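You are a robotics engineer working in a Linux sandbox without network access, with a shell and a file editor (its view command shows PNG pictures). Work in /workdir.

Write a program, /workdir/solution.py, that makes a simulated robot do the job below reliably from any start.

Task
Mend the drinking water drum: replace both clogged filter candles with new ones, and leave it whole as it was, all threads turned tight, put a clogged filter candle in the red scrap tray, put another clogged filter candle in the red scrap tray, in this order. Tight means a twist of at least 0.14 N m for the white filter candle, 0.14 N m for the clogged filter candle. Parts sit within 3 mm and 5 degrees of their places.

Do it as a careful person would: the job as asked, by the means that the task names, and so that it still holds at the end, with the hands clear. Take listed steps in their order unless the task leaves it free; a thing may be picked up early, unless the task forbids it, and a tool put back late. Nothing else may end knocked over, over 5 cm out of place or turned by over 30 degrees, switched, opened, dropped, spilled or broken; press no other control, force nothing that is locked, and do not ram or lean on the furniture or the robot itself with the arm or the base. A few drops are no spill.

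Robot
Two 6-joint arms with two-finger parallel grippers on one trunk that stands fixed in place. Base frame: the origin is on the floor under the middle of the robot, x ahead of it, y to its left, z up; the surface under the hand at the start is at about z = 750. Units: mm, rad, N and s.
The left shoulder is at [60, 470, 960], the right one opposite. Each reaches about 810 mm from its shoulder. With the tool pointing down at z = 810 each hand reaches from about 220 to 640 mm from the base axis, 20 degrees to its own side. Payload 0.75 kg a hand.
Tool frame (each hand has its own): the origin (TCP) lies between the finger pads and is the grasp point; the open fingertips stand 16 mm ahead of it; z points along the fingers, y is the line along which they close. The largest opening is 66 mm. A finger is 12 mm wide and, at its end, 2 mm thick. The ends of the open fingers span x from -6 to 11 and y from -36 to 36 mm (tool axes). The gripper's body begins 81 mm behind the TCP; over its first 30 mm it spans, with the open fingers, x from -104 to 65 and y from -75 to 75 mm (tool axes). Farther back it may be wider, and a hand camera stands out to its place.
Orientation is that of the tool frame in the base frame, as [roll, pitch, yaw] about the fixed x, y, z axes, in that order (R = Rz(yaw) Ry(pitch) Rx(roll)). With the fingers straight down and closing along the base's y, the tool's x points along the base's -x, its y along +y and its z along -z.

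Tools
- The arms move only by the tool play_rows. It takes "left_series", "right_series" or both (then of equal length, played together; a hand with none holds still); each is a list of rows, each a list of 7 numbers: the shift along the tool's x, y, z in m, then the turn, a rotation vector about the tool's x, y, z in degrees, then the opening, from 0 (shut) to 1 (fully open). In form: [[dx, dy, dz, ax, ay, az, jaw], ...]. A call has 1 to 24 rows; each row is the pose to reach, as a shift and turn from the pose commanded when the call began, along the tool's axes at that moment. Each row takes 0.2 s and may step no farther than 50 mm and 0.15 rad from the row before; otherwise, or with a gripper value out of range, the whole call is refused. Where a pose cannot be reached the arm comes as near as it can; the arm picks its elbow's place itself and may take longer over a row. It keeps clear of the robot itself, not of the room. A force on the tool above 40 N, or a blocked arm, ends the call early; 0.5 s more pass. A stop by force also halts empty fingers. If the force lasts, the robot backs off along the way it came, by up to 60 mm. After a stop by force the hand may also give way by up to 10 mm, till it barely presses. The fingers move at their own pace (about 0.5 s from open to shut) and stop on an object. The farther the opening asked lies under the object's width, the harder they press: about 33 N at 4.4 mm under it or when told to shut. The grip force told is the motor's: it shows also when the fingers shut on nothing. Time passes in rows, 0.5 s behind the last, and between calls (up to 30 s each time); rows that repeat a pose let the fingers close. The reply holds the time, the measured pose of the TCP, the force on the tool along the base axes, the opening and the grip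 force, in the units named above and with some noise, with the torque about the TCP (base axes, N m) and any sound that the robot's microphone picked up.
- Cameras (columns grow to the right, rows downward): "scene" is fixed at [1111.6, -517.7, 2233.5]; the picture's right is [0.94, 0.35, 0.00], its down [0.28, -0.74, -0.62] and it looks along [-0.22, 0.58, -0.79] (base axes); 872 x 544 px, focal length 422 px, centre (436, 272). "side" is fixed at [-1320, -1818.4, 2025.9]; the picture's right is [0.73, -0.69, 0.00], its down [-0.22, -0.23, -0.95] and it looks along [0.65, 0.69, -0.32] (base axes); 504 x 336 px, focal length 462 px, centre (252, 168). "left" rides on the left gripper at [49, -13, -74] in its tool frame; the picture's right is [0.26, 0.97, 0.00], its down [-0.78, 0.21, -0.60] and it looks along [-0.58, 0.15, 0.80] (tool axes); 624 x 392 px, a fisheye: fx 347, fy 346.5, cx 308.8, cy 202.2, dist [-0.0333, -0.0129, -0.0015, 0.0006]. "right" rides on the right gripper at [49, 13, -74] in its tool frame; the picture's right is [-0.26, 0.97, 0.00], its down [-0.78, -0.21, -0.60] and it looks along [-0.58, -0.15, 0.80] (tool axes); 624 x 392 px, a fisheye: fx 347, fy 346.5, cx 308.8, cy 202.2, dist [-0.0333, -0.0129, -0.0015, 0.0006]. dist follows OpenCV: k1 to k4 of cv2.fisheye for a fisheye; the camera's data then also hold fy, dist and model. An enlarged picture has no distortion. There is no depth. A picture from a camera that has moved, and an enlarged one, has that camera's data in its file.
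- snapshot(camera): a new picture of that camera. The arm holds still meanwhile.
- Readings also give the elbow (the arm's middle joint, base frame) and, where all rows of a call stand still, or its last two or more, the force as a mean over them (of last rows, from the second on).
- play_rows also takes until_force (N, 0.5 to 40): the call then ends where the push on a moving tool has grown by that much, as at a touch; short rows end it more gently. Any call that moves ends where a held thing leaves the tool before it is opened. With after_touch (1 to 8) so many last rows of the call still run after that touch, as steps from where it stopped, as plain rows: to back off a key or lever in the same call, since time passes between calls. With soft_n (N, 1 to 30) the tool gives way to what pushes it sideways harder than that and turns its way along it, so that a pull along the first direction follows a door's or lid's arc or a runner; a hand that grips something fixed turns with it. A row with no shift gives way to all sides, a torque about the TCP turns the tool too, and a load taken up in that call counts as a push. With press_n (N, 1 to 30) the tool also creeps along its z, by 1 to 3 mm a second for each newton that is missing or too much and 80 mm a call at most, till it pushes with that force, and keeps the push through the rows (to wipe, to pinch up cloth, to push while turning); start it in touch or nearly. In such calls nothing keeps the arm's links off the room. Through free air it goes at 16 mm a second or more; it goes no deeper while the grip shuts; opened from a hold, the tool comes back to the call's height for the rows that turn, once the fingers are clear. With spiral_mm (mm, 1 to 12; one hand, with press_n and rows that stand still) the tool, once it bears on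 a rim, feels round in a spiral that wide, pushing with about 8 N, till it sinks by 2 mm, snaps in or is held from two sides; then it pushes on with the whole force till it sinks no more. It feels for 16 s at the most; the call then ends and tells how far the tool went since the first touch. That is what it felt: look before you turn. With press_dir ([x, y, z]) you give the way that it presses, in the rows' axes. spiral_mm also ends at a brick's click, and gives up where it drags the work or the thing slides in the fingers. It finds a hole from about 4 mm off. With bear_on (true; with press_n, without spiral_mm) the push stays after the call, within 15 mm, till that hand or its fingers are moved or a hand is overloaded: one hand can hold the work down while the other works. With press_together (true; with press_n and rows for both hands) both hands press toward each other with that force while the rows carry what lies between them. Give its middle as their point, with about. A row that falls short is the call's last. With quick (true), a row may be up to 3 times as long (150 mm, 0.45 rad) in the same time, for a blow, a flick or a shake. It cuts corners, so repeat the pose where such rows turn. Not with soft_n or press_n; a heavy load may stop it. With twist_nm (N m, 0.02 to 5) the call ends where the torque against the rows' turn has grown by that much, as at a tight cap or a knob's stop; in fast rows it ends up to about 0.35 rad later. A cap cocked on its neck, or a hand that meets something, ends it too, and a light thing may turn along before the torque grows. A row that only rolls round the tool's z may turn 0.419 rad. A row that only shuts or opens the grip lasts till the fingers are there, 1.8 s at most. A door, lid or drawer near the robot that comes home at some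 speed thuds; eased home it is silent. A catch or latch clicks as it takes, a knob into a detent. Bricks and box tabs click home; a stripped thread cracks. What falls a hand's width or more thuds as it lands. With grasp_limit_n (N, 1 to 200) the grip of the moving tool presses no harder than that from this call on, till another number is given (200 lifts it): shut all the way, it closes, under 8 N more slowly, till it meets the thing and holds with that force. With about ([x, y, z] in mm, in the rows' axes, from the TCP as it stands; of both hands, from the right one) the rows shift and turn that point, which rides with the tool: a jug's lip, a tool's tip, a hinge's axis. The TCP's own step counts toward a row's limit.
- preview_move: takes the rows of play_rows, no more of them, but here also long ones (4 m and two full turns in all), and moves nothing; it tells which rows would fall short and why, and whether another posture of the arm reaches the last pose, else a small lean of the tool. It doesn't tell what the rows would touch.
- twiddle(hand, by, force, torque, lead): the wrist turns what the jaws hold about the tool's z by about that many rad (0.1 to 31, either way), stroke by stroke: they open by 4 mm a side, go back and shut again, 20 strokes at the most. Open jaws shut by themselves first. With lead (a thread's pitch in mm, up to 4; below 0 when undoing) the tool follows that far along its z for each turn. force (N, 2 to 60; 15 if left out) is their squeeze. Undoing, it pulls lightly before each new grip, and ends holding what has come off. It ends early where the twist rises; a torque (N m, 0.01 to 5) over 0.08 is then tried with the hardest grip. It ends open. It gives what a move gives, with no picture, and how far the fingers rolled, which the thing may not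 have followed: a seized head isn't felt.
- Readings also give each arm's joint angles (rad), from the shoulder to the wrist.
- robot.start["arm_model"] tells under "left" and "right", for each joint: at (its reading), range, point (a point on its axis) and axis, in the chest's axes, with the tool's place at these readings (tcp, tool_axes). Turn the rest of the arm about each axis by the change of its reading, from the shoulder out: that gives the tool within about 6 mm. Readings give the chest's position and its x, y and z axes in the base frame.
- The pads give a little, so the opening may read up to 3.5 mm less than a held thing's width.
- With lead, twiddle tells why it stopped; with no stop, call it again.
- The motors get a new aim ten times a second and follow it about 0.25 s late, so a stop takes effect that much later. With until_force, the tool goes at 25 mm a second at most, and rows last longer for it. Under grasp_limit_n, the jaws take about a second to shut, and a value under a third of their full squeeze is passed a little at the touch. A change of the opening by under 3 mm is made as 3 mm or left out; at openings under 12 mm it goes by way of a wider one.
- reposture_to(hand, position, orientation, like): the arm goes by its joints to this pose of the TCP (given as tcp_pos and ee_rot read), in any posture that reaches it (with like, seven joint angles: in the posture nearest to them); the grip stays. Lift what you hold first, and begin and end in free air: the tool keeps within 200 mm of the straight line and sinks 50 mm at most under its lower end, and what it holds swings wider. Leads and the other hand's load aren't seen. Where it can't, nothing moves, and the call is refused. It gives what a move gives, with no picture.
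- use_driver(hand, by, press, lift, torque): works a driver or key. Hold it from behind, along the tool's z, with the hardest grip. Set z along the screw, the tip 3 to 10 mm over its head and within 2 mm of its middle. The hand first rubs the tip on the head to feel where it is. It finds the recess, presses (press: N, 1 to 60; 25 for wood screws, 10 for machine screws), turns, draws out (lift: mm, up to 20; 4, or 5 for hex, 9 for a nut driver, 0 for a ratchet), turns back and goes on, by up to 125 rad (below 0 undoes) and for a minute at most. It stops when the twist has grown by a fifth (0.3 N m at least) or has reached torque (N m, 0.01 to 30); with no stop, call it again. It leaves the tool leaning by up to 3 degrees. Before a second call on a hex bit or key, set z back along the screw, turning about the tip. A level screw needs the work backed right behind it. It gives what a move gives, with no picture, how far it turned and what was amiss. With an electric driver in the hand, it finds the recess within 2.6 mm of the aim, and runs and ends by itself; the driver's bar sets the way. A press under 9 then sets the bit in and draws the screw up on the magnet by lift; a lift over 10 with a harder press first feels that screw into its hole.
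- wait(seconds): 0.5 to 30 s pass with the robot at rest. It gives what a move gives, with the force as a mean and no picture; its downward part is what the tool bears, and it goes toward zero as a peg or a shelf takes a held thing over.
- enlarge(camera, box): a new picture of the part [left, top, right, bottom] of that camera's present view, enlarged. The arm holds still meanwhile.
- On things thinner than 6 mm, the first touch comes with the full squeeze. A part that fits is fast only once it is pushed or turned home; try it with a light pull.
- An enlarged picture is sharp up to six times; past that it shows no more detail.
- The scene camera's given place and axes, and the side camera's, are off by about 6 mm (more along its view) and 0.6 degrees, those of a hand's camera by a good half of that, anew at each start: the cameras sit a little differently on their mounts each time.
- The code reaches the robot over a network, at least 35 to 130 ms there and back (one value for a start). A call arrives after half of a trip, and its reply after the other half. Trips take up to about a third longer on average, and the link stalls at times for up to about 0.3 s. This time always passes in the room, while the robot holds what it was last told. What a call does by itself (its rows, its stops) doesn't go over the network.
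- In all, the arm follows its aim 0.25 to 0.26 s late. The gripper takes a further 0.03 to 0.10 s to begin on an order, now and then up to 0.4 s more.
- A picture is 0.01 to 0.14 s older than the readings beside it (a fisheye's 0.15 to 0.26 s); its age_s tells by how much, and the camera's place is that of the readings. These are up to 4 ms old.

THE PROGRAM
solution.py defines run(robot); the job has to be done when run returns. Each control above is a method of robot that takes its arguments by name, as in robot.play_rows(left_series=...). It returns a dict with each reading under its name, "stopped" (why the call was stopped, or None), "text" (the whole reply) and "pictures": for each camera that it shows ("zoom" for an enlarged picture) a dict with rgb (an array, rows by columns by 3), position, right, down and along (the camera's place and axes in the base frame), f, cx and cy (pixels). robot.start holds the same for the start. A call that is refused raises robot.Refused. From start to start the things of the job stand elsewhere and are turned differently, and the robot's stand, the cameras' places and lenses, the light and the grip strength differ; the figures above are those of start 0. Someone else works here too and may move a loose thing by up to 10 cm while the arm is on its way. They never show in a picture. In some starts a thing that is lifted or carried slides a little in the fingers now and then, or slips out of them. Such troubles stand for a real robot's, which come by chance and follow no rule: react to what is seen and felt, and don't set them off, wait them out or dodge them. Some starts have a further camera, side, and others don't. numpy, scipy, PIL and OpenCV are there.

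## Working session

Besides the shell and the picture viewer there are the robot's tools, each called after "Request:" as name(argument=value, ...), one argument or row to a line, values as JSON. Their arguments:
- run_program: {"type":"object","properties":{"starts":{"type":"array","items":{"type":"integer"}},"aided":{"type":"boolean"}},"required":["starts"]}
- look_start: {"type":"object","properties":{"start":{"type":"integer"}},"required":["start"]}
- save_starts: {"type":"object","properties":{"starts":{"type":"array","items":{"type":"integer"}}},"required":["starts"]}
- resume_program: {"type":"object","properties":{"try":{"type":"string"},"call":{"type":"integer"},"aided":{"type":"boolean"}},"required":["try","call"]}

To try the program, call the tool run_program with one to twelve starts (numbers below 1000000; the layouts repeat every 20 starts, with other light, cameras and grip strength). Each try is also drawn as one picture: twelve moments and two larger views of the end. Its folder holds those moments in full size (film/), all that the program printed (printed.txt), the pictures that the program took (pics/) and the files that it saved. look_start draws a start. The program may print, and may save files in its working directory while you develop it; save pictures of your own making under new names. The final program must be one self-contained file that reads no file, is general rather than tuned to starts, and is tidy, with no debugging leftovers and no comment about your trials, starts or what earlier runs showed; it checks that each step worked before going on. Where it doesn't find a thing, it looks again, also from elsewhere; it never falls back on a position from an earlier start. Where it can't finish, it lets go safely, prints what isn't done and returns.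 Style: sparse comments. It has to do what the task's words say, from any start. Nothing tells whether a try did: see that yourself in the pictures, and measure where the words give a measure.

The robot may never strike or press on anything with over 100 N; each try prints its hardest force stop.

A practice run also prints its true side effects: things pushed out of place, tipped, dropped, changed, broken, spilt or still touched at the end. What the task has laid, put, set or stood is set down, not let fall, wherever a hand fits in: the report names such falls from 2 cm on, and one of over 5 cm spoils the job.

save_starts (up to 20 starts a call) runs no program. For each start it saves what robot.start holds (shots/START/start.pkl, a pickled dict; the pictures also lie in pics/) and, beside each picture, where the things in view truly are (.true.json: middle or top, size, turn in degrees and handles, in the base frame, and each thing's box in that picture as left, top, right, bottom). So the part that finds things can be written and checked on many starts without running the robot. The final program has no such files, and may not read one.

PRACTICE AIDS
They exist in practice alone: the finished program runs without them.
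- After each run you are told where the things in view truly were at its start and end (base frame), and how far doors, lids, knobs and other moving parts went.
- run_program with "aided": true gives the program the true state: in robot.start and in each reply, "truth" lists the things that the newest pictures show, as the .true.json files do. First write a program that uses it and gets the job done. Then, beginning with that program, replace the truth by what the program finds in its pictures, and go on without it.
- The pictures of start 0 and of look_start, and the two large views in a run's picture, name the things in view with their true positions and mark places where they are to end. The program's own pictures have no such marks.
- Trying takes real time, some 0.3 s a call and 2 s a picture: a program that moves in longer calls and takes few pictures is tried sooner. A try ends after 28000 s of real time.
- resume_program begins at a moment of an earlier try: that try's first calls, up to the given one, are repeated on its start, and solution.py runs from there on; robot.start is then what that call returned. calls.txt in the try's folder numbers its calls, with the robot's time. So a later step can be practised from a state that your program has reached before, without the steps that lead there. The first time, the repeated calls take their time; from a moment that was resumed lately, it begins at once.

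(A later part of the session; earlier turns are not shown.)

```bash
cd /workdir && ls && wc -l src/* && cat build.sh && cat src/kin.py src/things.py
```

```text
build.sh
old
pics
runs
shots
solution.py
src
start0
w
  217 src/arm.py
   81 src/dev.py
  486 src/job.py
  125 src/kin.py
  104 src/m7.py
   21 src/m8.py
   12 src/m9.py
   19 src/main.py
  117 src/room.py
  167 src/survey.py
  237 src/things.py
  178 src/vision.py
 1764 total
#!/bin/bash
cd /workdir/src; cat kin.py things.py vision.py arm.py room.py survey.py job.py main.py > ../solution.py
if [ "$1" != final ]; then cat dev.py $( [ -n "$1" ] && echo $1.py ) >> ../solution.py; fi
import contextlib
import itertools

import cv2
import numpy as np
from scipy.ndimage import gaussian_filter1d
from scipy.spatial.transform import Rotation

X, Y, Z = np.eye(3)
norm = np.linalg.norm
rad = np.radians


class Trouble(Exception):
    pass


class OutOfReach(Trouble):
    pass


def unit(v):
    v = np.asarray(v, float)
    return v / (norm(v, axis=-1, keepdims=True) + 1e-12)


def rot(v):
    return cv2.Rodrigues(np.asarray(v, float))[0]


def rotvec(R):
    return Rotation.from_matrix(R[:3, :3]).as_rotvec()


def pose(p=(0, 0, 0), R=np.eye(3)):
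    T = np.eye(4)
    T[:3, :3], T[:3, 3] = R, p
    return T


def inv(T):
    return pose(-T[:3, :3].T @ T[:3, 3], T[:3, :3].T)


def apply(T, points):
    return np.asarray(points, float) @ T[:3, :3].T + T[:3, 3]


def gap(A, B):
    """Shift and turn that take pose A to pose B, in base axes."""
    return np.r_[B[:3, 3] - A[:3, 3], rotvec(B[:3, :3] @ A[:3, :3].T)]


def nudged(T, d):
    return pose(T[:3, 3] + d[:3], rot(d[3:]) @ T[:3, :3])


def shifted(T, d):
    return pose(T[:3, 3] + d, T[:3, :3])


def backed(T, distance):
    return shifted(T, -distance * T[:3, 2])


def heading(angle):
    return np.array([np.cos(angle), np.sin(angle), 0.0])


def bearing(v):
    return np.arctan2(v[1], v[0])


def downward(azimuth, lean=0.0, roll=0.0):
    """Axes with z down, leant out toward the azimuth; at roll 0, x lies on the near side."""
    return rot(azimuth * Z) @ rot((np.pi - lean) * Y) @ rot(roll * Z)


class Chain:
    """An arm's kinematics: waist, shoulder, elbow and a wrist whose three axes meet."""

    def __init__(self, start, side):
        model = start['arm_model'][side]
        self.live = [i for i, a in enumerate(model['axis']) if norm(a) > 0.5]
        self.limits = np.array(model['range'])[self.live].T
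        upright, axes, points = np.eye(4), [], []
        for i in self.live:
            axis, point = unit(model['axis'][i]), np.array(model['point'][i])
            axes.append(upright[:3, :3] @ axis)
            points.append(apply(upright, point))
            turn = rot(-model['at'][i] * axis)
            upright = upright @ pose(point - turn @ point, turn)
        self.sign = np.sign(np.sum(axes, axis=1))
        self.shoulder = points[1] + start['chest position']
        upper = points[2] - points[1]
        self.crank = np.arctan2(upper[0], upper[2])
        self.links = norm(upper), norm(points[4] - points[2]), norm(apply(upright, model['tcp']) - points[4])

    def frames(self, q):
        """Poses of the elbow, the wrist and the tool."""
        a = q * self.sign
        R = rot(a[0] * Z) @ rot((a[1] + self.crank) * Y)
        elbow = pose(self.shoulder + self.links[0] * R[:, 2], R @ rot((a[2] - self.crank) * Y))
        wrist = elbow @ pose(self.links[1] * Z, rot(a[3] * Z) @ rot(a[4] * Y))
        return elbow, wrist, wrist @ pose(self.links[2] * Z, rot(a[5] * Z))

    def fk(self, q):
        return self.frames(q)[2]

    def stretch(self, T):
        """How many mm the wrist could go farther out."""
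        return sum(self.links[:2]) - norm(backed(T, self.links[2])[:3, 3] - self.shoulder)

    def ik(self, T):
        """The posture with the elbow up and the wrist bent down that gives a pose, or None."""
        upper, fore, hand = self.links
        d = backed(T, hand)[:3, 3] - self.shoulder
        span = norm(d)
        if not 100 < span < upper + fore:
            return None
        rise = np.arccos((upper ** 2 + span ** 2 - fore ** 2) / (2 * upper * span))
        bend = np.arccos((span ** 2 - upper ** 2 - fore ** 2) / (2 * upper * fore))
        a = [bearing(d), np.arccos(d[2] / span) - rise - self.crank, bend + self.crank]
        M = (rot(a[0] * Z) @ rot((a[1] + a[2]) * Y)).T @ T[:3, :3]
        return self.sign * np.r_[a, bearing(M[:, 2]), np.arccos(np.clip(M[2, 2], -1, 1)), np.arctan2(M[2, 1], -M[2, 0])]


BOARD = 759.0
PLAIN, BLUE, RED, KNOB, RIM = range(5)


def box_distance(points, low, high):
    d = np.maximum(low - points, points - high)
    return norm(np.maximum(d, 0), axis=1) + np.minimum(d.max(1), 0)


def tube_distance(points, inner, outer, height):
    return box_distance(np.c_[norm(points[:, :2], axis=1), points[:, 2]], (inner or -outer, 0), (outer, height))


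def stroke(points, along, outward, tint):
    """Rows of an outline: a point, the step to the next one, the way outward and the tint inside."""
    return np.c_[points, np.broadcast_to(along, points.shape), np.broadcast_to(outward, points.shape),
                 np.full(len(points), tint)]


def moved(T, outline):
    R = T[:3, :3].T
    return np.c_[apply(T, outline[:, :3]), outline[:, 3:6] @ R, outline[:, 6:9] @ R, outline[:, 9]]


def ring(z, r, tint=PLAIN, slope=(0, 1)):
    angles = np.linspace(0, 2 * np.pi, 240, endpoint=False)
    out = np.c_[np.cos(angles), np.sin(angles), 0 * angles]
    return stroke(r * out + z * Z, np.cross(Z, out) * r * angles[1], slope[0] * Z + slope[1] * out, tint)


def turned(profile, eye, tint=PLAIN):
    """The outline of a convex turned body with these corners (z, radius), as seen from the eye."""
    corners = np.array([(profile[0][0], 0), *profile, (profile[-1][0], 0)], float)
    normals = unit(np.diff(corners, axis=0)[:, ::-1] * (-1, 1))
    parts = []
    for k, ((z, r), end) in enumerate(zip(corners[1:-1], corners[2:])):
        rim = ring(z, r, tint, normals[k] + normals[k + 1])
        facing = [np.sum(ring(z, r, tint, n)[:, 6:9] * (eye - rim[:, :3]), axis=1) > 0 for n in normals[k:k + 2]]
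        parts.append(rim[facing[0] != facing[1]])
        nz, nr = normals[k + 1]
        cosine = (r * nr - nz * (eye[2] - z)) / (nr * norm(eye[:2]) + 1e-9)
        for sign in (1, -1) if abs(cosine) < 1 else ():
            out = heading(bearing(eye) + sign * np.arccos(cosine))
            line = np.linspace(r * out + z * Z, end[1] * out + end[0] * Z, int(norm(end - (z, r))) + 2)
            parts.append(stroke(line[1:], line[1] - line[0], nr * out + nz * Z, tint))
    return np.vstack(parts)


def behind(points, eye, low, high, radius):
    """Which points an upright cylinder hides."""
    d = eye - points
    a, b = np.sort(np.clip((np.array([[low], [high]]) - points[:, 2]) / (d[:, 2] + 1e-9), 0, 1), axis=0)
    t = np.clip(-np.sum(points[:, :2] * d[:, :2], axis=1) / (np.sum(d[:, :2] ** 2, axis=1) + 1e-9), a, b)
    return (b > a) & (norm(points[:, :2] + t[:, None] * d[:, :2], axis=1) < radius)


def loose(shift, turn, lift=None, spin=None):
    """A spread of so many mm and degrees; along and about the upright they may differ."""
    return np.diag([shift, shift, shift if lift is None else lift, *rad([turn, turn, turn if spin is None else spin])])


class Thing:
    """Its distance, hides and outline work in its own frame T."""

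    LEVELS, SPREAD = [BOARD], loose(4, 0.5, 1.5, 2)

    def __init__(self, T):
        self.T, self.lost = T, True

    @property
    def p(self):
        return self.T[:3, 3]

    @property
    def middle(self):
        return apply(self.T, self.MIDDLE)

    def hides(self, points, eye):
        return np.zeros(len(points), bool)

    def resting(self):
        """The nearest pose in which it stands level."""
        height = min(self.LEVELS, key=lambda z: abs(z - self.p[2]))
        return pose((*self.middle[:2], height), rot(bearing(self.T[:3, 0]) * Z))

    def guesses(self, view):
        steps = range(-210, 211, 70)
        return [pose((self.p[0] + x, self.p[1] + y, z), self.resting()[:3, :3])
                for x, y, z in itertools.product(steps, steps, self.LEVELS)]

    def admits(self, fit):
        return True


class Block(Thing):
    def __init__(self, T, low, high):
        self.T, self.lost, self.low, self.high = T, False, low, high

    def distance(self, points):
        return box_distance(points, self.low, self.high)


class Candle(Thing):
    """Its frame lies on its top, with z toward the stem."""

    LENGTH, GRIP, MIDDLE, SPREAD = 127.0, 45.0, 60.0 * Z, loose(3, 2)
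    THREAD, PITCH = 8 * np.pi, 1.75
    BODY = [(0.5, 5.0), (2.5, 14.2), (8.4, 20.9), (17.4, 23.5), (101.5, 23.5)]
    COLLAR = [(101.5, 25.9), (114.5, 25.9)]
    CORES = [(2.7, 9, 14.0), (8.6, 18, 20.7), (17.4, 101.5, 23.3), (102, 114, 25.4)]
    BALLS = np.array([(0, 0, 22, 24), (0, 0, 48, 24), (0, 0, 74, 24), (0, 0, 100, 25), (0, 0, 119, 8)])

    def __init__(self, new):
        super().__init__(np.eye(4))
        self.new, self.name = new, 'new candle' if new else 'clogged candle'
        self.undone = 0.0

    @staticmethod
    def at(middle, azimuth, lean):
        return backed(pose(middle, downward(azimuth, lean)), Candle.MIDDLE[2])

    def distance(self, points):
        return tube_distance(points, 0, 25, self.LENGTH)

    def hides(self, points, eye):
        return np.any([behind(points, eye, *core) for core in self.CORES], axis=0)

    def outline(self, eye):
        body, foot = turned(self.BODY, eye), ring(*self.BODY[-1], BLUE, (-1, -0.01))
        return np.vstack([body[body[:, 2] < 100.5], foot, turned(self.COLLAR, eye, BLUE)])

    def resting(self):
        return self.T

    def guesses(self, view):
        axes = [downward(0)] + [downward(a, np.pi / 2) for a in rad(np.arange(0, 360, 15))]
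        return [backed(pose(p, R), 108) for p in view.blobs(BLUE, BOARD + 24) for R in axes]

    def has_colour(self, view, T):
        colours = view.sample(apply(T, np.outer(range(15, 80, 4), Z))[None])[0][0]
        red, _, blue = colours[np.argsort(-colours.sum(1))[:6]].mean(0) + 5
        return (np.log(red / blue) < 0.45) == self.new

    def admits(self, fit):
        rivals = [t.T for t in fit.view.others if isinstance(t, Candle) and t is not self and not t.lost]
        rivals += [t.T @ T for t in fit.view.others if isinstance(t, Drum) and not t.lost for _, T in t.parts()]
        return (self.has_colour(fit.view, fit.T) and fit.share(BLUE) > 0.3
                and all(norm(apply(T, self.MIDDLE) - apply(fit.T, self.MIDDLE)) > 35 for T in rivals))


class Lid(Thing):
    name = 'lid'
    RADIUS, EDGE, GRIP, MIDDLE, LEVELS = 114.0, 11.2, 31.0, 10.0 * Z, [BOARD, BOARD + 150]
    SPREAD = loose(4, 1.5, 2, 2)
    HANDLE = [(31.9, 15.6), (42.4, 15.6), (43.9, 14.0)]
    BALLS = np.c_[ring(8, RADIUS - 8)[::10, :3], np.full(24, 8)]

    def distance(self, points):
        return np.minimum(tube_distance(points, 0, self.RADIUS, 22), tube_distance(points, 0, 16, 44))

    def hides(self, points, eye):
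        return behind(points, eye, 0, self.EDGE - 1, self.RADIUS - 2) | behind(points, eye, 9, 20, 60)

    def outline(self, eye):
        return np.vstack([ring(self.EDGE, self.RADIUS), turned(self.HANDLE, eye, KNOB)])

    def admits(self, fit):
        return fit.share(KNOB) > 0.4


class Drum(Thing):
    name = 'drum'
    RADIUS, BORE, HEIGHT, FLOOR, GRIP, MIDDLE = 113.3, 108.5, 158.0, 26.0, Candle.GRIP, 158.0 * Z

    def __init__(self, T, candles):
        super().__init__(T)
        self.candles = list(candles)

    def seat(self, k):
        """The pose of the candle in a socket; for an empty one, of a candle that is screwed home."""
        candle = self.candles[k]
        rise = np.clip(candle.undone, 0, candle.THREAD) / (2 * np.pi) * candle.PITCH if candle else 0
        return pose((100 * k - 50, 0, 153.5 + rise), downward(0))

    def parts(self):
        return [(candle, self.seat(k)) for k, candle in enumerate(self.candles) if candle]

    def distance(self, points):
        return np.min([tube_distance(points, self.BORE, self.RADIUS, self.HEIGHT),
                       tube_distance(points, 0, self.RADIUS, self.FLOOR),
                       *(candle.distance(apply(inv(T), points)) for candle, T in self.parts())], axis=0)

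    def hides(self, points, eye):
        d = eye - points
        mouth = points + d * ((self.HEIGHT - points[:, 2]) / d[:, 2])[:, None]
        inside = norm(points[:, :2], axis=1) < self.BORE - 1
        hidden = np.where(inside, (points[:, 2] < self.HEIGHT) & (norm(mouth[:, :2], axis=1) > self.BORE - 1),
                          behind(points, eye, 0, self.HEIGHT - 0.5, self.RADIUS))
        for candle, T in self.parts():
            hidden |= candle.hides(apply(inv(T), points), apply(inv(T), eye))
        return hidden

    def outline(self, eye):
        candles = [moved(T, candle.outline(apply(inv(T), eye))) for candle, T in self.parts()]
        return np.vstack([ring(self.HEIGHT, self.RADIUS, RIM), ring(self.HEIGHT, self.BORE, RIM), *candles])

    def guesses(self, view):
        places = view.scan(self, super().guesses(view))[:2]
        alike = all(self.candles) and self.candles[0].new == self.candles[1].new
        return [T @ pose(R=rot(a * Z)) for T in places for a in rad(np.arange(-84, 90 if alike else 276, 6))]

    def admits(self, fit):
        return fit.share(BLUE) > 0.25 and all(candle.has_colour(fit.view, fit.T @ T) for candle, T in self.parts())


class Tray(Thing):
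    name = 'red scrap tray'
    HALF, HEIGHT, FLOOR, MIDDLE = np.array([84.4, 108.3]), 55.0, 4.0, 55.0 * Z

    def distance(self, points):
        wall = abs(box_distance(points[:, :2], 2 - self.HALF, self.HALF - 2)) - 2
        return box_distance(np.c_[wall, points[:, 2]], (-200, -200), (0, self.HEIGHT))

    def outline(self, eye):
        parts = []
        for out in (X, Y, -X, -Y):
            along, side = np.cross(Z, out), out * np.r_[self.HALF, 0]
            half = abs(along[:2]) @ self.HALF - 22
            height, outward = (3, out - Z) if (eye - side) @ out > 0 else (self.HEIGHT, out + Z)
            parts.append(stroke(side + height * Z + np.outer(np.arange(-half, half), along), along, outward, RED))
        return np.vstack(parts)

    def guesses(self, view):
        spots = view.blobs(RED, BOARD + 30)[:3]
        return super().guesses(view) + [pose(p - 30 * Z, rot(a * Z)) for p in spots for a in rad(np.arange(-90, 90, 10))]
```

```bash
cd /workdir && cat src/vision.py
```

```text
def camera_pose(picture):
    axes = np.c_[picture['right'], picture['down'], picture['along']]
    return pose(picture['position'], Rotation.from_matrix(axes).as_matrix())


class View:
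    """A picture, the place that it was taken from, and what is in the way."""

    def __init__(self, picture, T, screens=(), others=()):
        self.lens, self.T, self.others = picture, T, others
        self.rgb = cv2.GaussianBlur(picture['rgb'].astype(np.float32), (0, 0), 0.9)
        self.open = np.pad(np.ones(np.subtract(self.rgb.shape[:2], 8), np.uint8), 4)
        for points in screens:
            cv2.fillConvexPoly(self.open, cv2.convexHull(self.pixels(points).astype(np.int32)), 0)

    @property
    def eye(self):
        return self.T[:3, 3]

    def bend(self, angle):
        """How far from the picture's centre a ray falls, in focal lengths."""
        if self.lens.get('model') != 'fisheye':
            return np.tan(np.minimum(angle, 1.5))
        return angle * np.polyval([*self.lens['dist'][::-1], 1], np.minimum(angle, 1.3) ** 2)

    def pixels(self, points):
        p, lens = apply(inv(self.T), points), self.lens
        r = norm(p[..., :2], axis=-1, keepdims=True) + 1e-9
        spot = p[..., :2] / r * self.bend(np.arctan2(r, p[..., 2:]))
        return spot * (lens['f'], lens.get('fy', lens['f'])) + (lens['cx'], lens['cy'])

    def rays(self, pixels):
        lens, angles = self.lens, np.linspace(0, 1.3, 200)
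        spot = (np.asarray(pixels, float) - (lens['cx'], lens['cy'])) / (lens['f'], lens.get('fy', lens['f']))
        angle = np.interp(norm(spot, axis=-1, keepdims=True), self.bend(angles), angles)
        return np.concatenate([unit(spot) * np.sin(angle), np.cos(angle)], axis=-1) @ self.T[:3, :3].T

    def sample(self, points):
        """The colours at a grid of points, and which of them are in sight."""
        at = self.pixels(points).astype(np.float32)
        return (cv2.remap(self.rgb, at, None, cv2.INTER_LINEAR, borderMode=cv2.BORDER_REPLICATE),
                cv2.remap(self.open, at, None, cv2.INTER_NEAREST) > 0)

    def spot(self, pixel, height):
        ray = self.rays(pixel)
        return self.eye + ray * (height - self.eye[2]) / min(ray[2], -0.1)

    def blobs(self, tint, height):
        """Where the largest patches of a tint lie, if they are at this height."""
        mask = (tinted(self.rgb, tint) > 0.5) * self.open
        _, _, stats, centres = cv2.connectedComponentsWithStats(cv2.dilate(mask, np.ones((7, 7))))
        return [self.spot(centres[k], height) for k in np.argsort(-stats[:, 4])[:8] if k and stats[k, 4] > 90]

    def outline(self, thing, T, whole=False):
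        """Evenly spread points of a thing's outline in sight, a pixel's step outward at each, and the tints."""
        eye = apply(inv(T), self.eye)
        rows = thing.outline(eye)
        rows = moved(T, rows[~thing.hides(rows[:, :3], eye)])
        for other in () if whole else self.others:
            if other is not thing and not other.lost:
                back = inv(other.T)
                rows = rows[~other.hides(apply(back, rows[:, :3]), apply(back, self.eye))]
        ray = rows[:, :3] - self.eye
        pixel = norm(ray, axis=1, keepdims=True) / self.lens['f']
        across = np.cross(rows[:, 3:6], unit(ray)) / pixel
        keep = np.diff(np.floor(np.cumsum(norm(across, axis=1)) / 5), prepend=0) > 0
        keep &= whole | self.sample(np.r_[rows[:, :3], [self.eye]][None])[1][0, :-1]
        across = unit(across) * np.sign(np.sum(across * rows[:, 6:9], axis=1, keepdims=True)) * pixel
        return rows[keep, :3], across[keep], rows[keep, 9]

    def edges(self, points, steps, tints, reach):
        """How clear an edge there is at each pixel across an outline, and its exact place."""
        s = np.arange(-reach - 3, reach + 4)
        aside = unit(np.cross(steps, points - self.eye)) * norm(steps, axis=1, keepdims=True)
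        lines = points[:, None] + s[:, None] * steps[:, None]
        (a, _), (b, seen), (c, _) = (self.sample(lines + k * aside[:, None]) for k in (-1.5, 0, 1.5))
        line = (a + b + c) / 3
        slope = norm(line[:, 4:-2] - line[:, 2:-4], axis=2)
        skew = norm(a - c, axis=2)[:, 3:-3] * 2 / 3
        contrast = np.maximum(slope - skew, 0) / (line[:, 3:-3].mean(2) + 70)
        clear = contrast ** 2 / (contrast ** 2 + 0.06 ** 2) * seen[:, 3:-3]
        for tint in (BLUE, RED):
            shade = tinted(line, tint)
            rise = np.maximum(shade[:, 1:-5], shade[:, :-6]) - np.minimum(shade[:, 5:-1], shade[:, 6:])
            clear[tints == tint] *= np.clip(0.3 + rise * 1.5, 0.3, 1)[tints == tint]
        before, after = np.roll(slope, 1, axis=1), np.roll(slope, -1, axis=1)
        clear[(slope <= before) | (slope < after)] = 0
        clear[:, [0, -1]] = 0
        return clear, s[3:-3] + np.clip((before - after) / (2 * (before + after - 2 * slope) - 1e-6), -0.5, 0.5)

    def match(self, thing, T, spread):
        """Fits a thing's outline near a pose; the columns of spread are its likely errors."""
        middle = pose(thing.MIDDLE)
        prior, x, fit = T @ middle, np.zeros(spread.shape[1]), Fit(self, thing, T)
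        for widths in ((5, 3, 2, 1.3), (3, 2, 1.3), (1.3, 1)):
            points, steps, tints = self.outline(thing, fit.T)
            if len(points) < 12:
                return Fit(self, thing, T)
            normals = steps / np.sum(steps ** 2, axis=1, keepdims=True)
            J = np.c_[normals, np.cross(points - apply(fit.T, thing.MIDDLE), normals)]
            A, rows = J @ spread, np.arange(len(points))
            reach = int(np.clip(3 * norm(A, axis=1).max(), 10, 70)) if widths[0] == 5 else 12
            clear, place = self.edges(points, steps, tints, reach)
            tries = np.random.default_rng(0).normal(size=(2000 if widths[0] == 5 else 1, len(x))) * 1.3
            tries[0] = 0
            for width in widths:
                mass, pull = (gaussian_filter1d(v, width, mode='constant') * width * 2.5 for v in (clear, clear * place))
                for _ in range(3):
                    at = np.clip(np.rint(tries @ A.T).astype(int) + reach, 0, 2 * reach)
                    score = np.minimum(mass[rows, at], 1).sum(1) - np.sum((x + tries) ** 2, axis=1)
                    best = np.argsort(-score)[:60]
                    m, p = mass[rows, at[best]] + 1e-9, pull[rows, at[best]]
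                    weight = m / (m + 0.3) / 2
                    H = (A.T * weight[:, None]) @ A + np.eye(len(x))
                    tries = np.linalg.solve(H, ((weight * p / m) @ A - x)[..., None])[..., 0]
            x = x + tries[0]
            hits = np.minimum(m[0] * 1.2, 1)
            fit = Fit(self, thing, nudged(prior, spread @ x) @ inv(middle), J.T * weight[0] @ J, hits, tints)
        return fit

    def track(self, thing, T, spread):
        """A fit near a pose, or farther off where that is clearly better."""
        fit = self.match(thing, T, spread)
        if fit.support < 0.72:
            far = self.match(thing, self.match(thing, T, 3 * spread).T, spread)
            if far.support > fit.support + 0.08:
                return far
        return fit

    def scan(self, thing, guesses, radius=40):
        """The likeliest poses of a thing within a level shift of some guesses."""
        slopes = cv2.Sobel(self.rgb, -1, 1, 0) + 1j * cv2.Sobel(self.rgb, -1, 0, 1)
        grain = np.sum(slopes ** 2, 2) / (np.sum(abs(slopes) ** 2, 2) + (0.2 * (self.rgb.mean(2) + 70)) ** 2) * self.open
        grain = cv2.GaussianBlur(np.dstack([grain.real, grain.imag]).astype(np.float32), (0, 0), 2.5)
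        found = []
        for T in guesses:
            points, steps, _ = self.outline(thing, T, whole=True)
            if len(points) < 12:
                continue
            points, steps = (v[::len(points) // 50 + 1] for v in (points, steps))
            across = (self.pixels(points + steps) - self.pixels(points)) @ (1, 1j)
            step = max(norm(steps, axis=1).mean() * 4, radius / 20)
            line = np.arange(-radius, radius + step, step)
            shifts = np.array(list(itertools.product(line, line, [0])))
            seen = cv2.remap(grain, self.pixels(points + shifts[:, None]).astype(np.float32), None, cv2.INTER_LINEAR)
            score = np.mean((seen @ (1, 1j) * np.exp(-2j * np.angle(across))).real, axis=1)
            found.append((score.max(), shifted(T, shifts[score.argmax()])))
        best = []
        for _, T in sorted(found, key=lambda f: -f[0]):
            if len(best) < 8 and all(norm(gap(T, B) * [1, 1, 0.3, 60, 60, 60]) > 15 for B in best):
                best.append(T)
        return best

    def find(self, thing, guesses, radius=40):
        """The best fit of a thing around some guesses, or None."""
        fits = [self.match(thing, T, loose(6, 3)) for T in self.scan(thing, guesses, radius)]
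        return max((f for f in fits if f.sure and thing.admits(f)), key=lambda f: f.hits.sum() * f.support, default=None)


class Fit:
    def __init__(self, view, thing, T, information=np.zeros((6, 6)), hits=np.zeros(0), tints=np.zeros(0)):
        self.view, self.thing, self.T = view, thing, T
        self.information, self.hits, self.tints = information, hits, tints
        self.support = hits.sum() / (len(hits) + 8)
        self.sure = self.support > 0.5

    def share(self, tint):
        return self.hits[self.tints == tint].sum() / (np.sum(self.tints == tint) + 2)


def tinted(rgb, tint):
    """How surely colours are of a tint, from 0 to 1."""
    r, g, b = np.moveaxis(np.log(rgb + 25), -1, 0)
    if tint == BLUE:
        return np.clip((b - r - 0.15) / 0.3, 0, 1)
    return np.clip((r - g - 1.5 * np.maximum(g - b, 0) - 0.15) / 0.3, 0, 1)
```

```bash
cd /workdir && cat src/arm.py src/room.py
```

```text
class Arm:
    """One arm, moved by its true joint angles: the readings, their offsets and the gears' slack."""

    SLACK = rad([0.1, 0, 0, 0.26, 0, 0.7])
    # Likely errors of the joints' zeros, of the camera's place and turn on the hand, and of the arm's stand.
    ERROR = np.r_[rad([1.5, 0.8, 1.2, 3.2, 2, 2.4]), np.full(3, 2.5), np.full(3, rad(0.3)), 3, 3, 1]
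    STIFFNESS = 210.0
    PACE = np.array([0.06, 0.06, 0.06, 0.1, 0.1, 0.1])
    FINGER = np.array([(7, -1, 17), (-7, -1, 17), (7, 4, 17), (-7, 4, 17), (14, 34, -25), (18, 45, -50),
                       (-16, -1, -60), (16, 2, -60), (20, 60, -70), (-16, -1, -81)])

    def __init__(self, room, side):
        self.room, self.robot, self.side = room, room.robot, side
        start = self.robot.start
        self.chain = Chain(start, side)
        self.error, self.slack = np.zeros(15), np.zeros(6)
        self.jaw, self.held, self.hold, self.anchored = 1.0, None, None, False
        # How far each joint comes to rest from its command, after rising and after falling.
        self.lag = rad([[-0.25, 0.2, -0.3, -0.15, -0.15, -0.4], [0.25, 2.0, 0.8, 0.15, 0.3, 0.4]])
        self.raw = self.command = np.array(start[side + '_joint angles'])[self.chain.live]
        self.mount = inv(self.chain.fk(self.raw)) @ camera_pose(start['pictures'][side])
        self.read(start)

    def note(self, raw):
        self.slack, self.raw = np.clip(self.slack + self.raw - raw, -self.SLACK, self.SLACK), raw

    def read(self, reply):
        self.note(np.array(reply[self.side + '_joint angles'])[self.chain.live])
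        self.width = reply[self.side + '_gripper_width']
        self.twist = np.dot(reply[self.side + '_ft_torque'], self.chain.fk(self.raw)[:3, 2])

    def camera(self, joints, error):
        return shifted(self.chain.fk(joints + error[:6]) @ nudged(self.mount, error[6:12]), (error - self.error)[12:])

    def correct(self, error):
        self.chain.shoulder = self.chain.shoulder + (error - self.error)[12:]
        self.error = error

    def view(self, picture, T):
        """A picture as taken with the tool at a pose."""
        fingers = [apply(T, (self.FINGER + self.width / 2 * Y) * (1, s, 1)) for s in (1, -1)]
        others = self.room.placed()
        if self.held:
            self.held.T = T @ self.hold
        return View(picture, T @ nudged(self.mount, self.error[6:12]), fingers, others)

    def look(self):
        picture = self.robot.snapshot(camera=self.side)['pictures'][self.side]
        told = self.chain.ik(shifted(camera_pose(picture) @ inv(self.mount), self.error[12:]))
        if told is not None and abs(told - self.raw).max() < 0.02:
            self.note(told)
        view = self.view(picture, self.T)
        view.arm, view.joints = self, self.raw + self.slack
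        return view

    def hidden(self, thing, T):
        """The share of a thing's outline that would be out of sight with the tool at a pose."""
        view = self.view(self.robot.start['pictures'][self.side], T)
        return 1 - len(view.outline(thing, thing.T)[0]) / (len(view.outline(thing, thing.T, whole=True)[0]) + 1)

    def aim(self, point, distance, axes):
        """The tool's pose for a look at a point along the z of some axes, clear of the fingers."""
        camera = backed(pose(point, axes), distance) @ pose(R=rot(np.pi / 2 * Z) @ rot(rad(-14) * X))
        return camera @ inv(self.mount)

    @property
    def offset(self):
        return self.error[:6]

    @property
    def q(self):
        return self.raw + self.offset + self.slack

    @property
    def T(self):
        return self.chain.fk(self.q)

    def azimuth(self, p):
        return bearing(p - self.chain.shoulder)

    def solve(self, T, margin=0.0):
        """The posture for a pose, or None."""
        q = self.chain.ik(T)
        low, high = self.chain.limits + self.offset
        return q if q is not None and (q > low + margin).all() and (q < high - margin).all() else None

    def line(self, goal, step, q=None):
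        """Postures along the straight way to a pose, or None."""
        path = [self.q if q is None else q]
        start = self.chain.fk(path[0])
        d = gap(start, goal)
        n = int(max(1, np.ceil(norm(d[:3]) / step), np.ceil(norm(d[3:]) / 0.12)))
        for k in range(1, n + 1):
            path.append(self.solve(nudged(start, d * k / n)))
            if path[-1] is None or abs(path[-1] - path[-2]).max() > 1.2:
                return None
        return path[1:]

    def play(self, commands, touch=False, **options):
        """Plays joint commands as rows; tells whether they ran to their end."""
        fine = [self.command]
        for q in np.clip(commands, *(self.chain.limits + [[0.01], [-0.01]])):
            last = fine[-1]
            d, change = gap(self.chain.fk(last), self.chain.fk(q)), abs(q - last)
            turn = change[5] / 0.41 if change[:5].max() < 1e-9 else max(change[5], norm(d[3:])) / 0.14
            n = int(np.ceil(max(1, norm(d[:3]) / 45, turn)))
            fine += [last + (q - last) * k / n for k in range(1, n + 1)]
        for i in range(1, len(fine), 24):
            base, rows, turn = inv(self.chain.fk(self.command)), [], np.zeros(3)
            for q in fine[i:i + 24]:
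                D = base @ self.chain.fk(q)
                v = rotvec(D)
                turn = min((v + k * 2 * np.pi * unit(v) for k in (0, -1, 1)), key=lambda w: norm(w - turn))
                rows.append([*map(float, D[:3, 3] / 1000), *map(float, np.degrees(turn)), self.jaw])
            if not self.ended(self.robot.play_rows(**{self.side + '_series': rows}, **options), q, touch):
                return False
        return True

    def ended(self, reply, command, touch=False):
        """Takes in the reply to a move; a stop that was not looked for is trouble."""
        for arm in self.room.arms:
            arm.read(reply)
        self.command = command
        if reply['stopped']:
            self.command, self.anchored = self.raw, False
        self.room.check_loads()
        if reply['stopped'] and not touch:
            raise Trouble(f'the {self.side} arm was stopped')
        return not reply['stopped']

    def follow(self, path, touch=False):
        """Follows postures, each joint led by its slack and by what its friction holds it back."""
        first, last, way = self.raw, self.q, np.zeros(6)
        commands = [self.command]
        for q in path:
            moves = abs(q - last) > 0.0011
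            way, last = np.where(moves, np.sign(q - last), way), np.where(moves, q, last)
            commands.append(np.where(way != 0, self.led(last, way), commands[-1]))
        self.play(commands[1:] + commands[-1:], touch)
        if not touch:
            self.learn(first, way)

    def led(self, q, way):
        return q - self.offset + way * self.SLACK - np.where(way > 0, *self.lag)

    def learn(self, first, way):
        lag = self.raw - self.command
        for j in np.flatnonzero(way):
            side = int(way[j] < 0)
            stirred = (self.raw[j] - first[j]) * way[j] > 0.001
            self.lag[side, j] = np.clip(lag[j] if stirred else lag[j] - way[j] * 0.001, -0.04, 0.07)
            self.lag[1 - side, j] = (min if side else max)(self.lag[1 - side, j], self.lag[side, j])

    def move(self, goal, step=25.0, within=None, touch=False, point=(0, 0, 0)):
        """Goes straight to a pose, and corrects till a point of the tool is within so many mm."""
        for _ in range(6 if within else 1):
            if within and norm(apply(self.T, point) - apply(goal, point)) < within:
                if norm(gap(self.T, goal)[3:]) < 0.015 + within * 0.005:
                    break
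            path = self.line(goal, step)
            if path is None:
                raise Trouble(f'the {self.side} hand cannot reach its goal')
            self.follow(path, touch)

    def anchor(self):
        """Rows count from the last command, which a stop leaves unknown: gives a new one in full."""
        command = self.raw - self.lag.mean(0)
        T, like = self.chain.fk(command), np.zeros(7)
        like[self.chain.live] = command
        with contextlib.suppress(self.robot.Refused):
            reply = self.robot.reposture_to(
                hand=self.side, position=(T[:3, 3] - self.error[12:]).tolist(), like=like.tolist(),
                orientation=Rotation.from_matrix(T[:3, :3]).as_euler('xyz').tolist())
            self.anchored = True
            self.ended(reply, command)

    def sweep(self, q):
        """Goes to a posture by its joints, starting and ending gently."""
        if not self.anchored:
            self.anchor()
        n = int(np.max(abs(q - self.q) / self.PACE)) + 3
        self.follow(self.q + np.outer(np.sin(np.linspace(0, np.pi / 2, n + 1)[1:]) ** 2, q - self.q))

    def grip(self, jaw):
        self.jaw = jaw
        self.play([self.command] * 2, touch=True)

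    def roll(self, angle, step=0.41, **options):
        """Rolls the wrist to a reading."""
        angles = np.linspace(self.command[5], angle, int(abs(angle - self.command[5]) / step) + 2)[1:]
        return self.play([np.r_[self.command[:5], a] for a in angles], **options)

    def press(self, force):
        """Leans down on what the hand holds; with no force, lets shoulder and elbow rest."""
        elbow, _, tool = self.chain.frames(self.q)
        command = self.command.copy()
        for j, joint in ((1, self.chain.shoulder), (2, elbow[:3, 3])):
            lever = (tool[:3, 3] - joint) @ heading(self.azimuth(tool[:3, 3])) / 1000
            lead = force * lever / self.STIFFNESS - self.lag[0, j] if force else -self.lag[:, j].mean()
            command[j] = self.raw[j] + lead
        self.play([command] * 2, touch=True)

    def balls(self, q):
        """Balls that cover the forearm, the hand and its load: centres and radii."""
        elbow, wrist, tool = self.chain.frames(q)
        half = (self.width if self.held else 66) / 2
        finger = (2, 1, 11, 5), (0, 3, -3, 9), (0, 6, -25, 15), (0, 8, -55, 24)
        hand = [(x, s * (half + y), z, r) for s in (1, -1) for x, y, z, r in finger]
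        hand += [(0, y, -100, 27) for y in (-55, -20, 20, 55)]
        hand += [(0, 0, -145, 32), (*self.mount[:3, 3], 13), (-82, 0, -103, 28), (-45, 0, -120, 22)]
        if self.held:
            hand += list(np.c_[apply(self.hold, self.held.BALLS[:, :3]), self.held.BALLS[:, 3]])
        hand = np.array(hand, float)
        forearm = np.linspace(wrist[:3, 3], elbow[:3, 3], 6)
        return np.vstack([apply(tool, hand[:, :3]), forearm]), np.r_[hand[:, 3], np.full(6, 38)]


class Room:
    """What the arms have to keep clear of, and ways that do so."""

    PARKED = np.array([0.3, -0.45, 1.4, 0, 1.5, 0])

    def __init__(self, robot):
        self.robot = robot
        self.arms = self.left, self.right = Arm(self, 'left'), Arm(self, 'right')
        self.fixtures = [Block(np.eye(4), (-300, -700, 0), (200, 700, 835))]
        self.fixtures += [Block(pose(arm.chain.shoulder), (-100, -70, -200), (70, 70, 40)) for arm in self.arms]
        self.furniture = [Block(np.eye(4), (200, -900, 0), (1500, 900, 1000))]
        self.things = []
        self.dice, self.failures = np.random.default_rng(0), 0

    def holder(self, thing):
        return next((arm for arm in self.arms if arm.held is thing), None)

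    def other(self, arm):
        return self.right if arm is self.left else self.left

    def placed(self):
        """The loose things, the held ones at their present places."""
        for arm in self.arms:
            if arm.held:
                arm.held.T = arm.T @ arm.hold
        return list(self.things)

    def check_loads(self):
        for arm in self.arms:
            if arm.held and arm.width < arm.held.GRIP - 14:
                thing, arm.held = arm.held, None
                thing.T, thing.lost = arm.T @ arm.hold, True
                thing.T[2, 3] += BOARD + 25 - thing.middle[2]
                raise Trouble(f'the {thing.name} slipped out of the {arm.side} hand')

    def distances(self, points, skip=()):
        things = [t for t in self.fixtures + self.furniture + self.things if t not in skip and not self.holder(t)]
        return np.min([t.distance(apply(inv(t.T), points)) for t in things], axis=0)

    def gaps(self, arm, postures, skip=()):
        """How far each of an arm's balls is from anything, in each of these postures."""
        centres, radii = zip(*map(arm.balls, postures))
        points = np.vstack(centres)
        d = np.minimum(points[:, 2] - BOARD, self.distances(points, skip))
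        other = self.other(arm)
        if other not in skip:
            centres, sizes = other.balls(other.q)
            d = np.minimum(d, (norm(points[:, None] - centres, axis=2) - sizes).min(1))
        return d.reshape(len(postures), -1) - radii

    def rate(self, arm, poses, skip=(), least=-3):
        """The cost of going straight through these poses, and the posture to begin with."""
        stretch, first = min(arm.chain.stretch(T) for T in poses), arm.solve(poses[0])
        path = [first]
        for T in poses[1:]:
            if path[-1] is not None:
                path += arm.line(T, 60, path[-1]) or [None]
        if stretch < 6 or path[-1] is None:
            return np.inf, None
        bend = min(q[4] for q in path)
        limit = min(abs(q - arm.offset - arm.chain.limits).min() for q in path)
        gaps = self.gaps(arm, path, skip).min(0)
        if bend < 0.2 or limit < 0.05 or gaps.min() < least:
            return np.inf, None
        cost = 2 * np.sum(np.maximum(1 - gaps / 25, 0) ** 2) + 3 * max(1 - stretch / 40, 0) ** 2
        cost += 3 * max(1 - bend / 0.7, 0) ** 2 + max(1 - limit / 0.3, 0)
        return cost + 0.25 * abs(first[3]) + 0.05 * norm(first - arm.q), first

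    def whim(self):
        """A random cost, so that a step that has failed is tried another way."""
        return self.dice.random() * self.failures

    def choose(self, arm, options, skip=(), least=-3):
        """The best of some (cost, poses): the first posture and the poses."""
        found = []
        for cost, poses in sorted(((cost + self.whim(), poses) for cost, poses in options), key=lambda o: o[0]):
            if len(found) >= 80 or any(cost >= total for total, _, _ in found):
                break
            extra, q = self.rate(arm, poses, skip, least)
            if q is not None:
                found.append((cost + extra, q, poses))
        if not found:
            raise OutOfReach(f'the {arm.side} hand has no room or reach')
        return min(found, key=lambda f: f[0])[1:]

    def go(self, arm, q):
        """Takes an arm to a posture, by way of raised ones where something is in between."""
        def slack(route):
            """The clearance beyond what is wanted, which is less close to the two ends."""
            path = np.vstack([np.linspace(a, b, int(abs(b - a).max() / 0.06) + 2) for a, b in zip([start] + route, route)])
            tcp, gaps = np.array([arm.chain.fk(v)[:3, 3] for v in path]), self.gaps(arm, path).min(1)
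            wanted = np.minimum(*(gaps[k] - 3 + 0.3 * norm(tcp - tcp[k], axis=1) for k in (0, -1)))
            return np.min(gaps - np.minimum(wanted, 30))

        def raised(q, by):
            return np.clip(q - [0, by, 0, 0, 0, 0], *(arm.chain.limits + arm.offset + [[0.1], [-0.1]]))

        def drawn(q, by):
            return (arm.line(backed(arm.chain.fk(q), by * 250), 200, q) or [])[-1:]

        start, routes = arm.q, [[q]]
        for by in (0.12, 0.25, 0.45):
            firsts, lasts = ([[], [raised(v, by)], drawn(v, by)] for v in (start, q))
            middles = [[], [raised((start + q) / 2, by)]]
            routes += [a + b + c + [q] for a, b, c in itertools.product(firsts, middles, lasts) if a or b or c]
        route = next((r for r in sorted(routes, key=len) if slack(r) >= 0), None) or max(routes, key=slack)
        if slack(route) < -15:
            raise Trouble(f'the {arm.side} hand has no free way')
        for posture in route:
            if abs(posture - arm.q).max() > 0.008:
                arm.sweep(posture)

    def park(self, arm):
        if abs(arm.q - self.PARKED).max() > 0.15:
            self.go(arm, self.PARKED)
```

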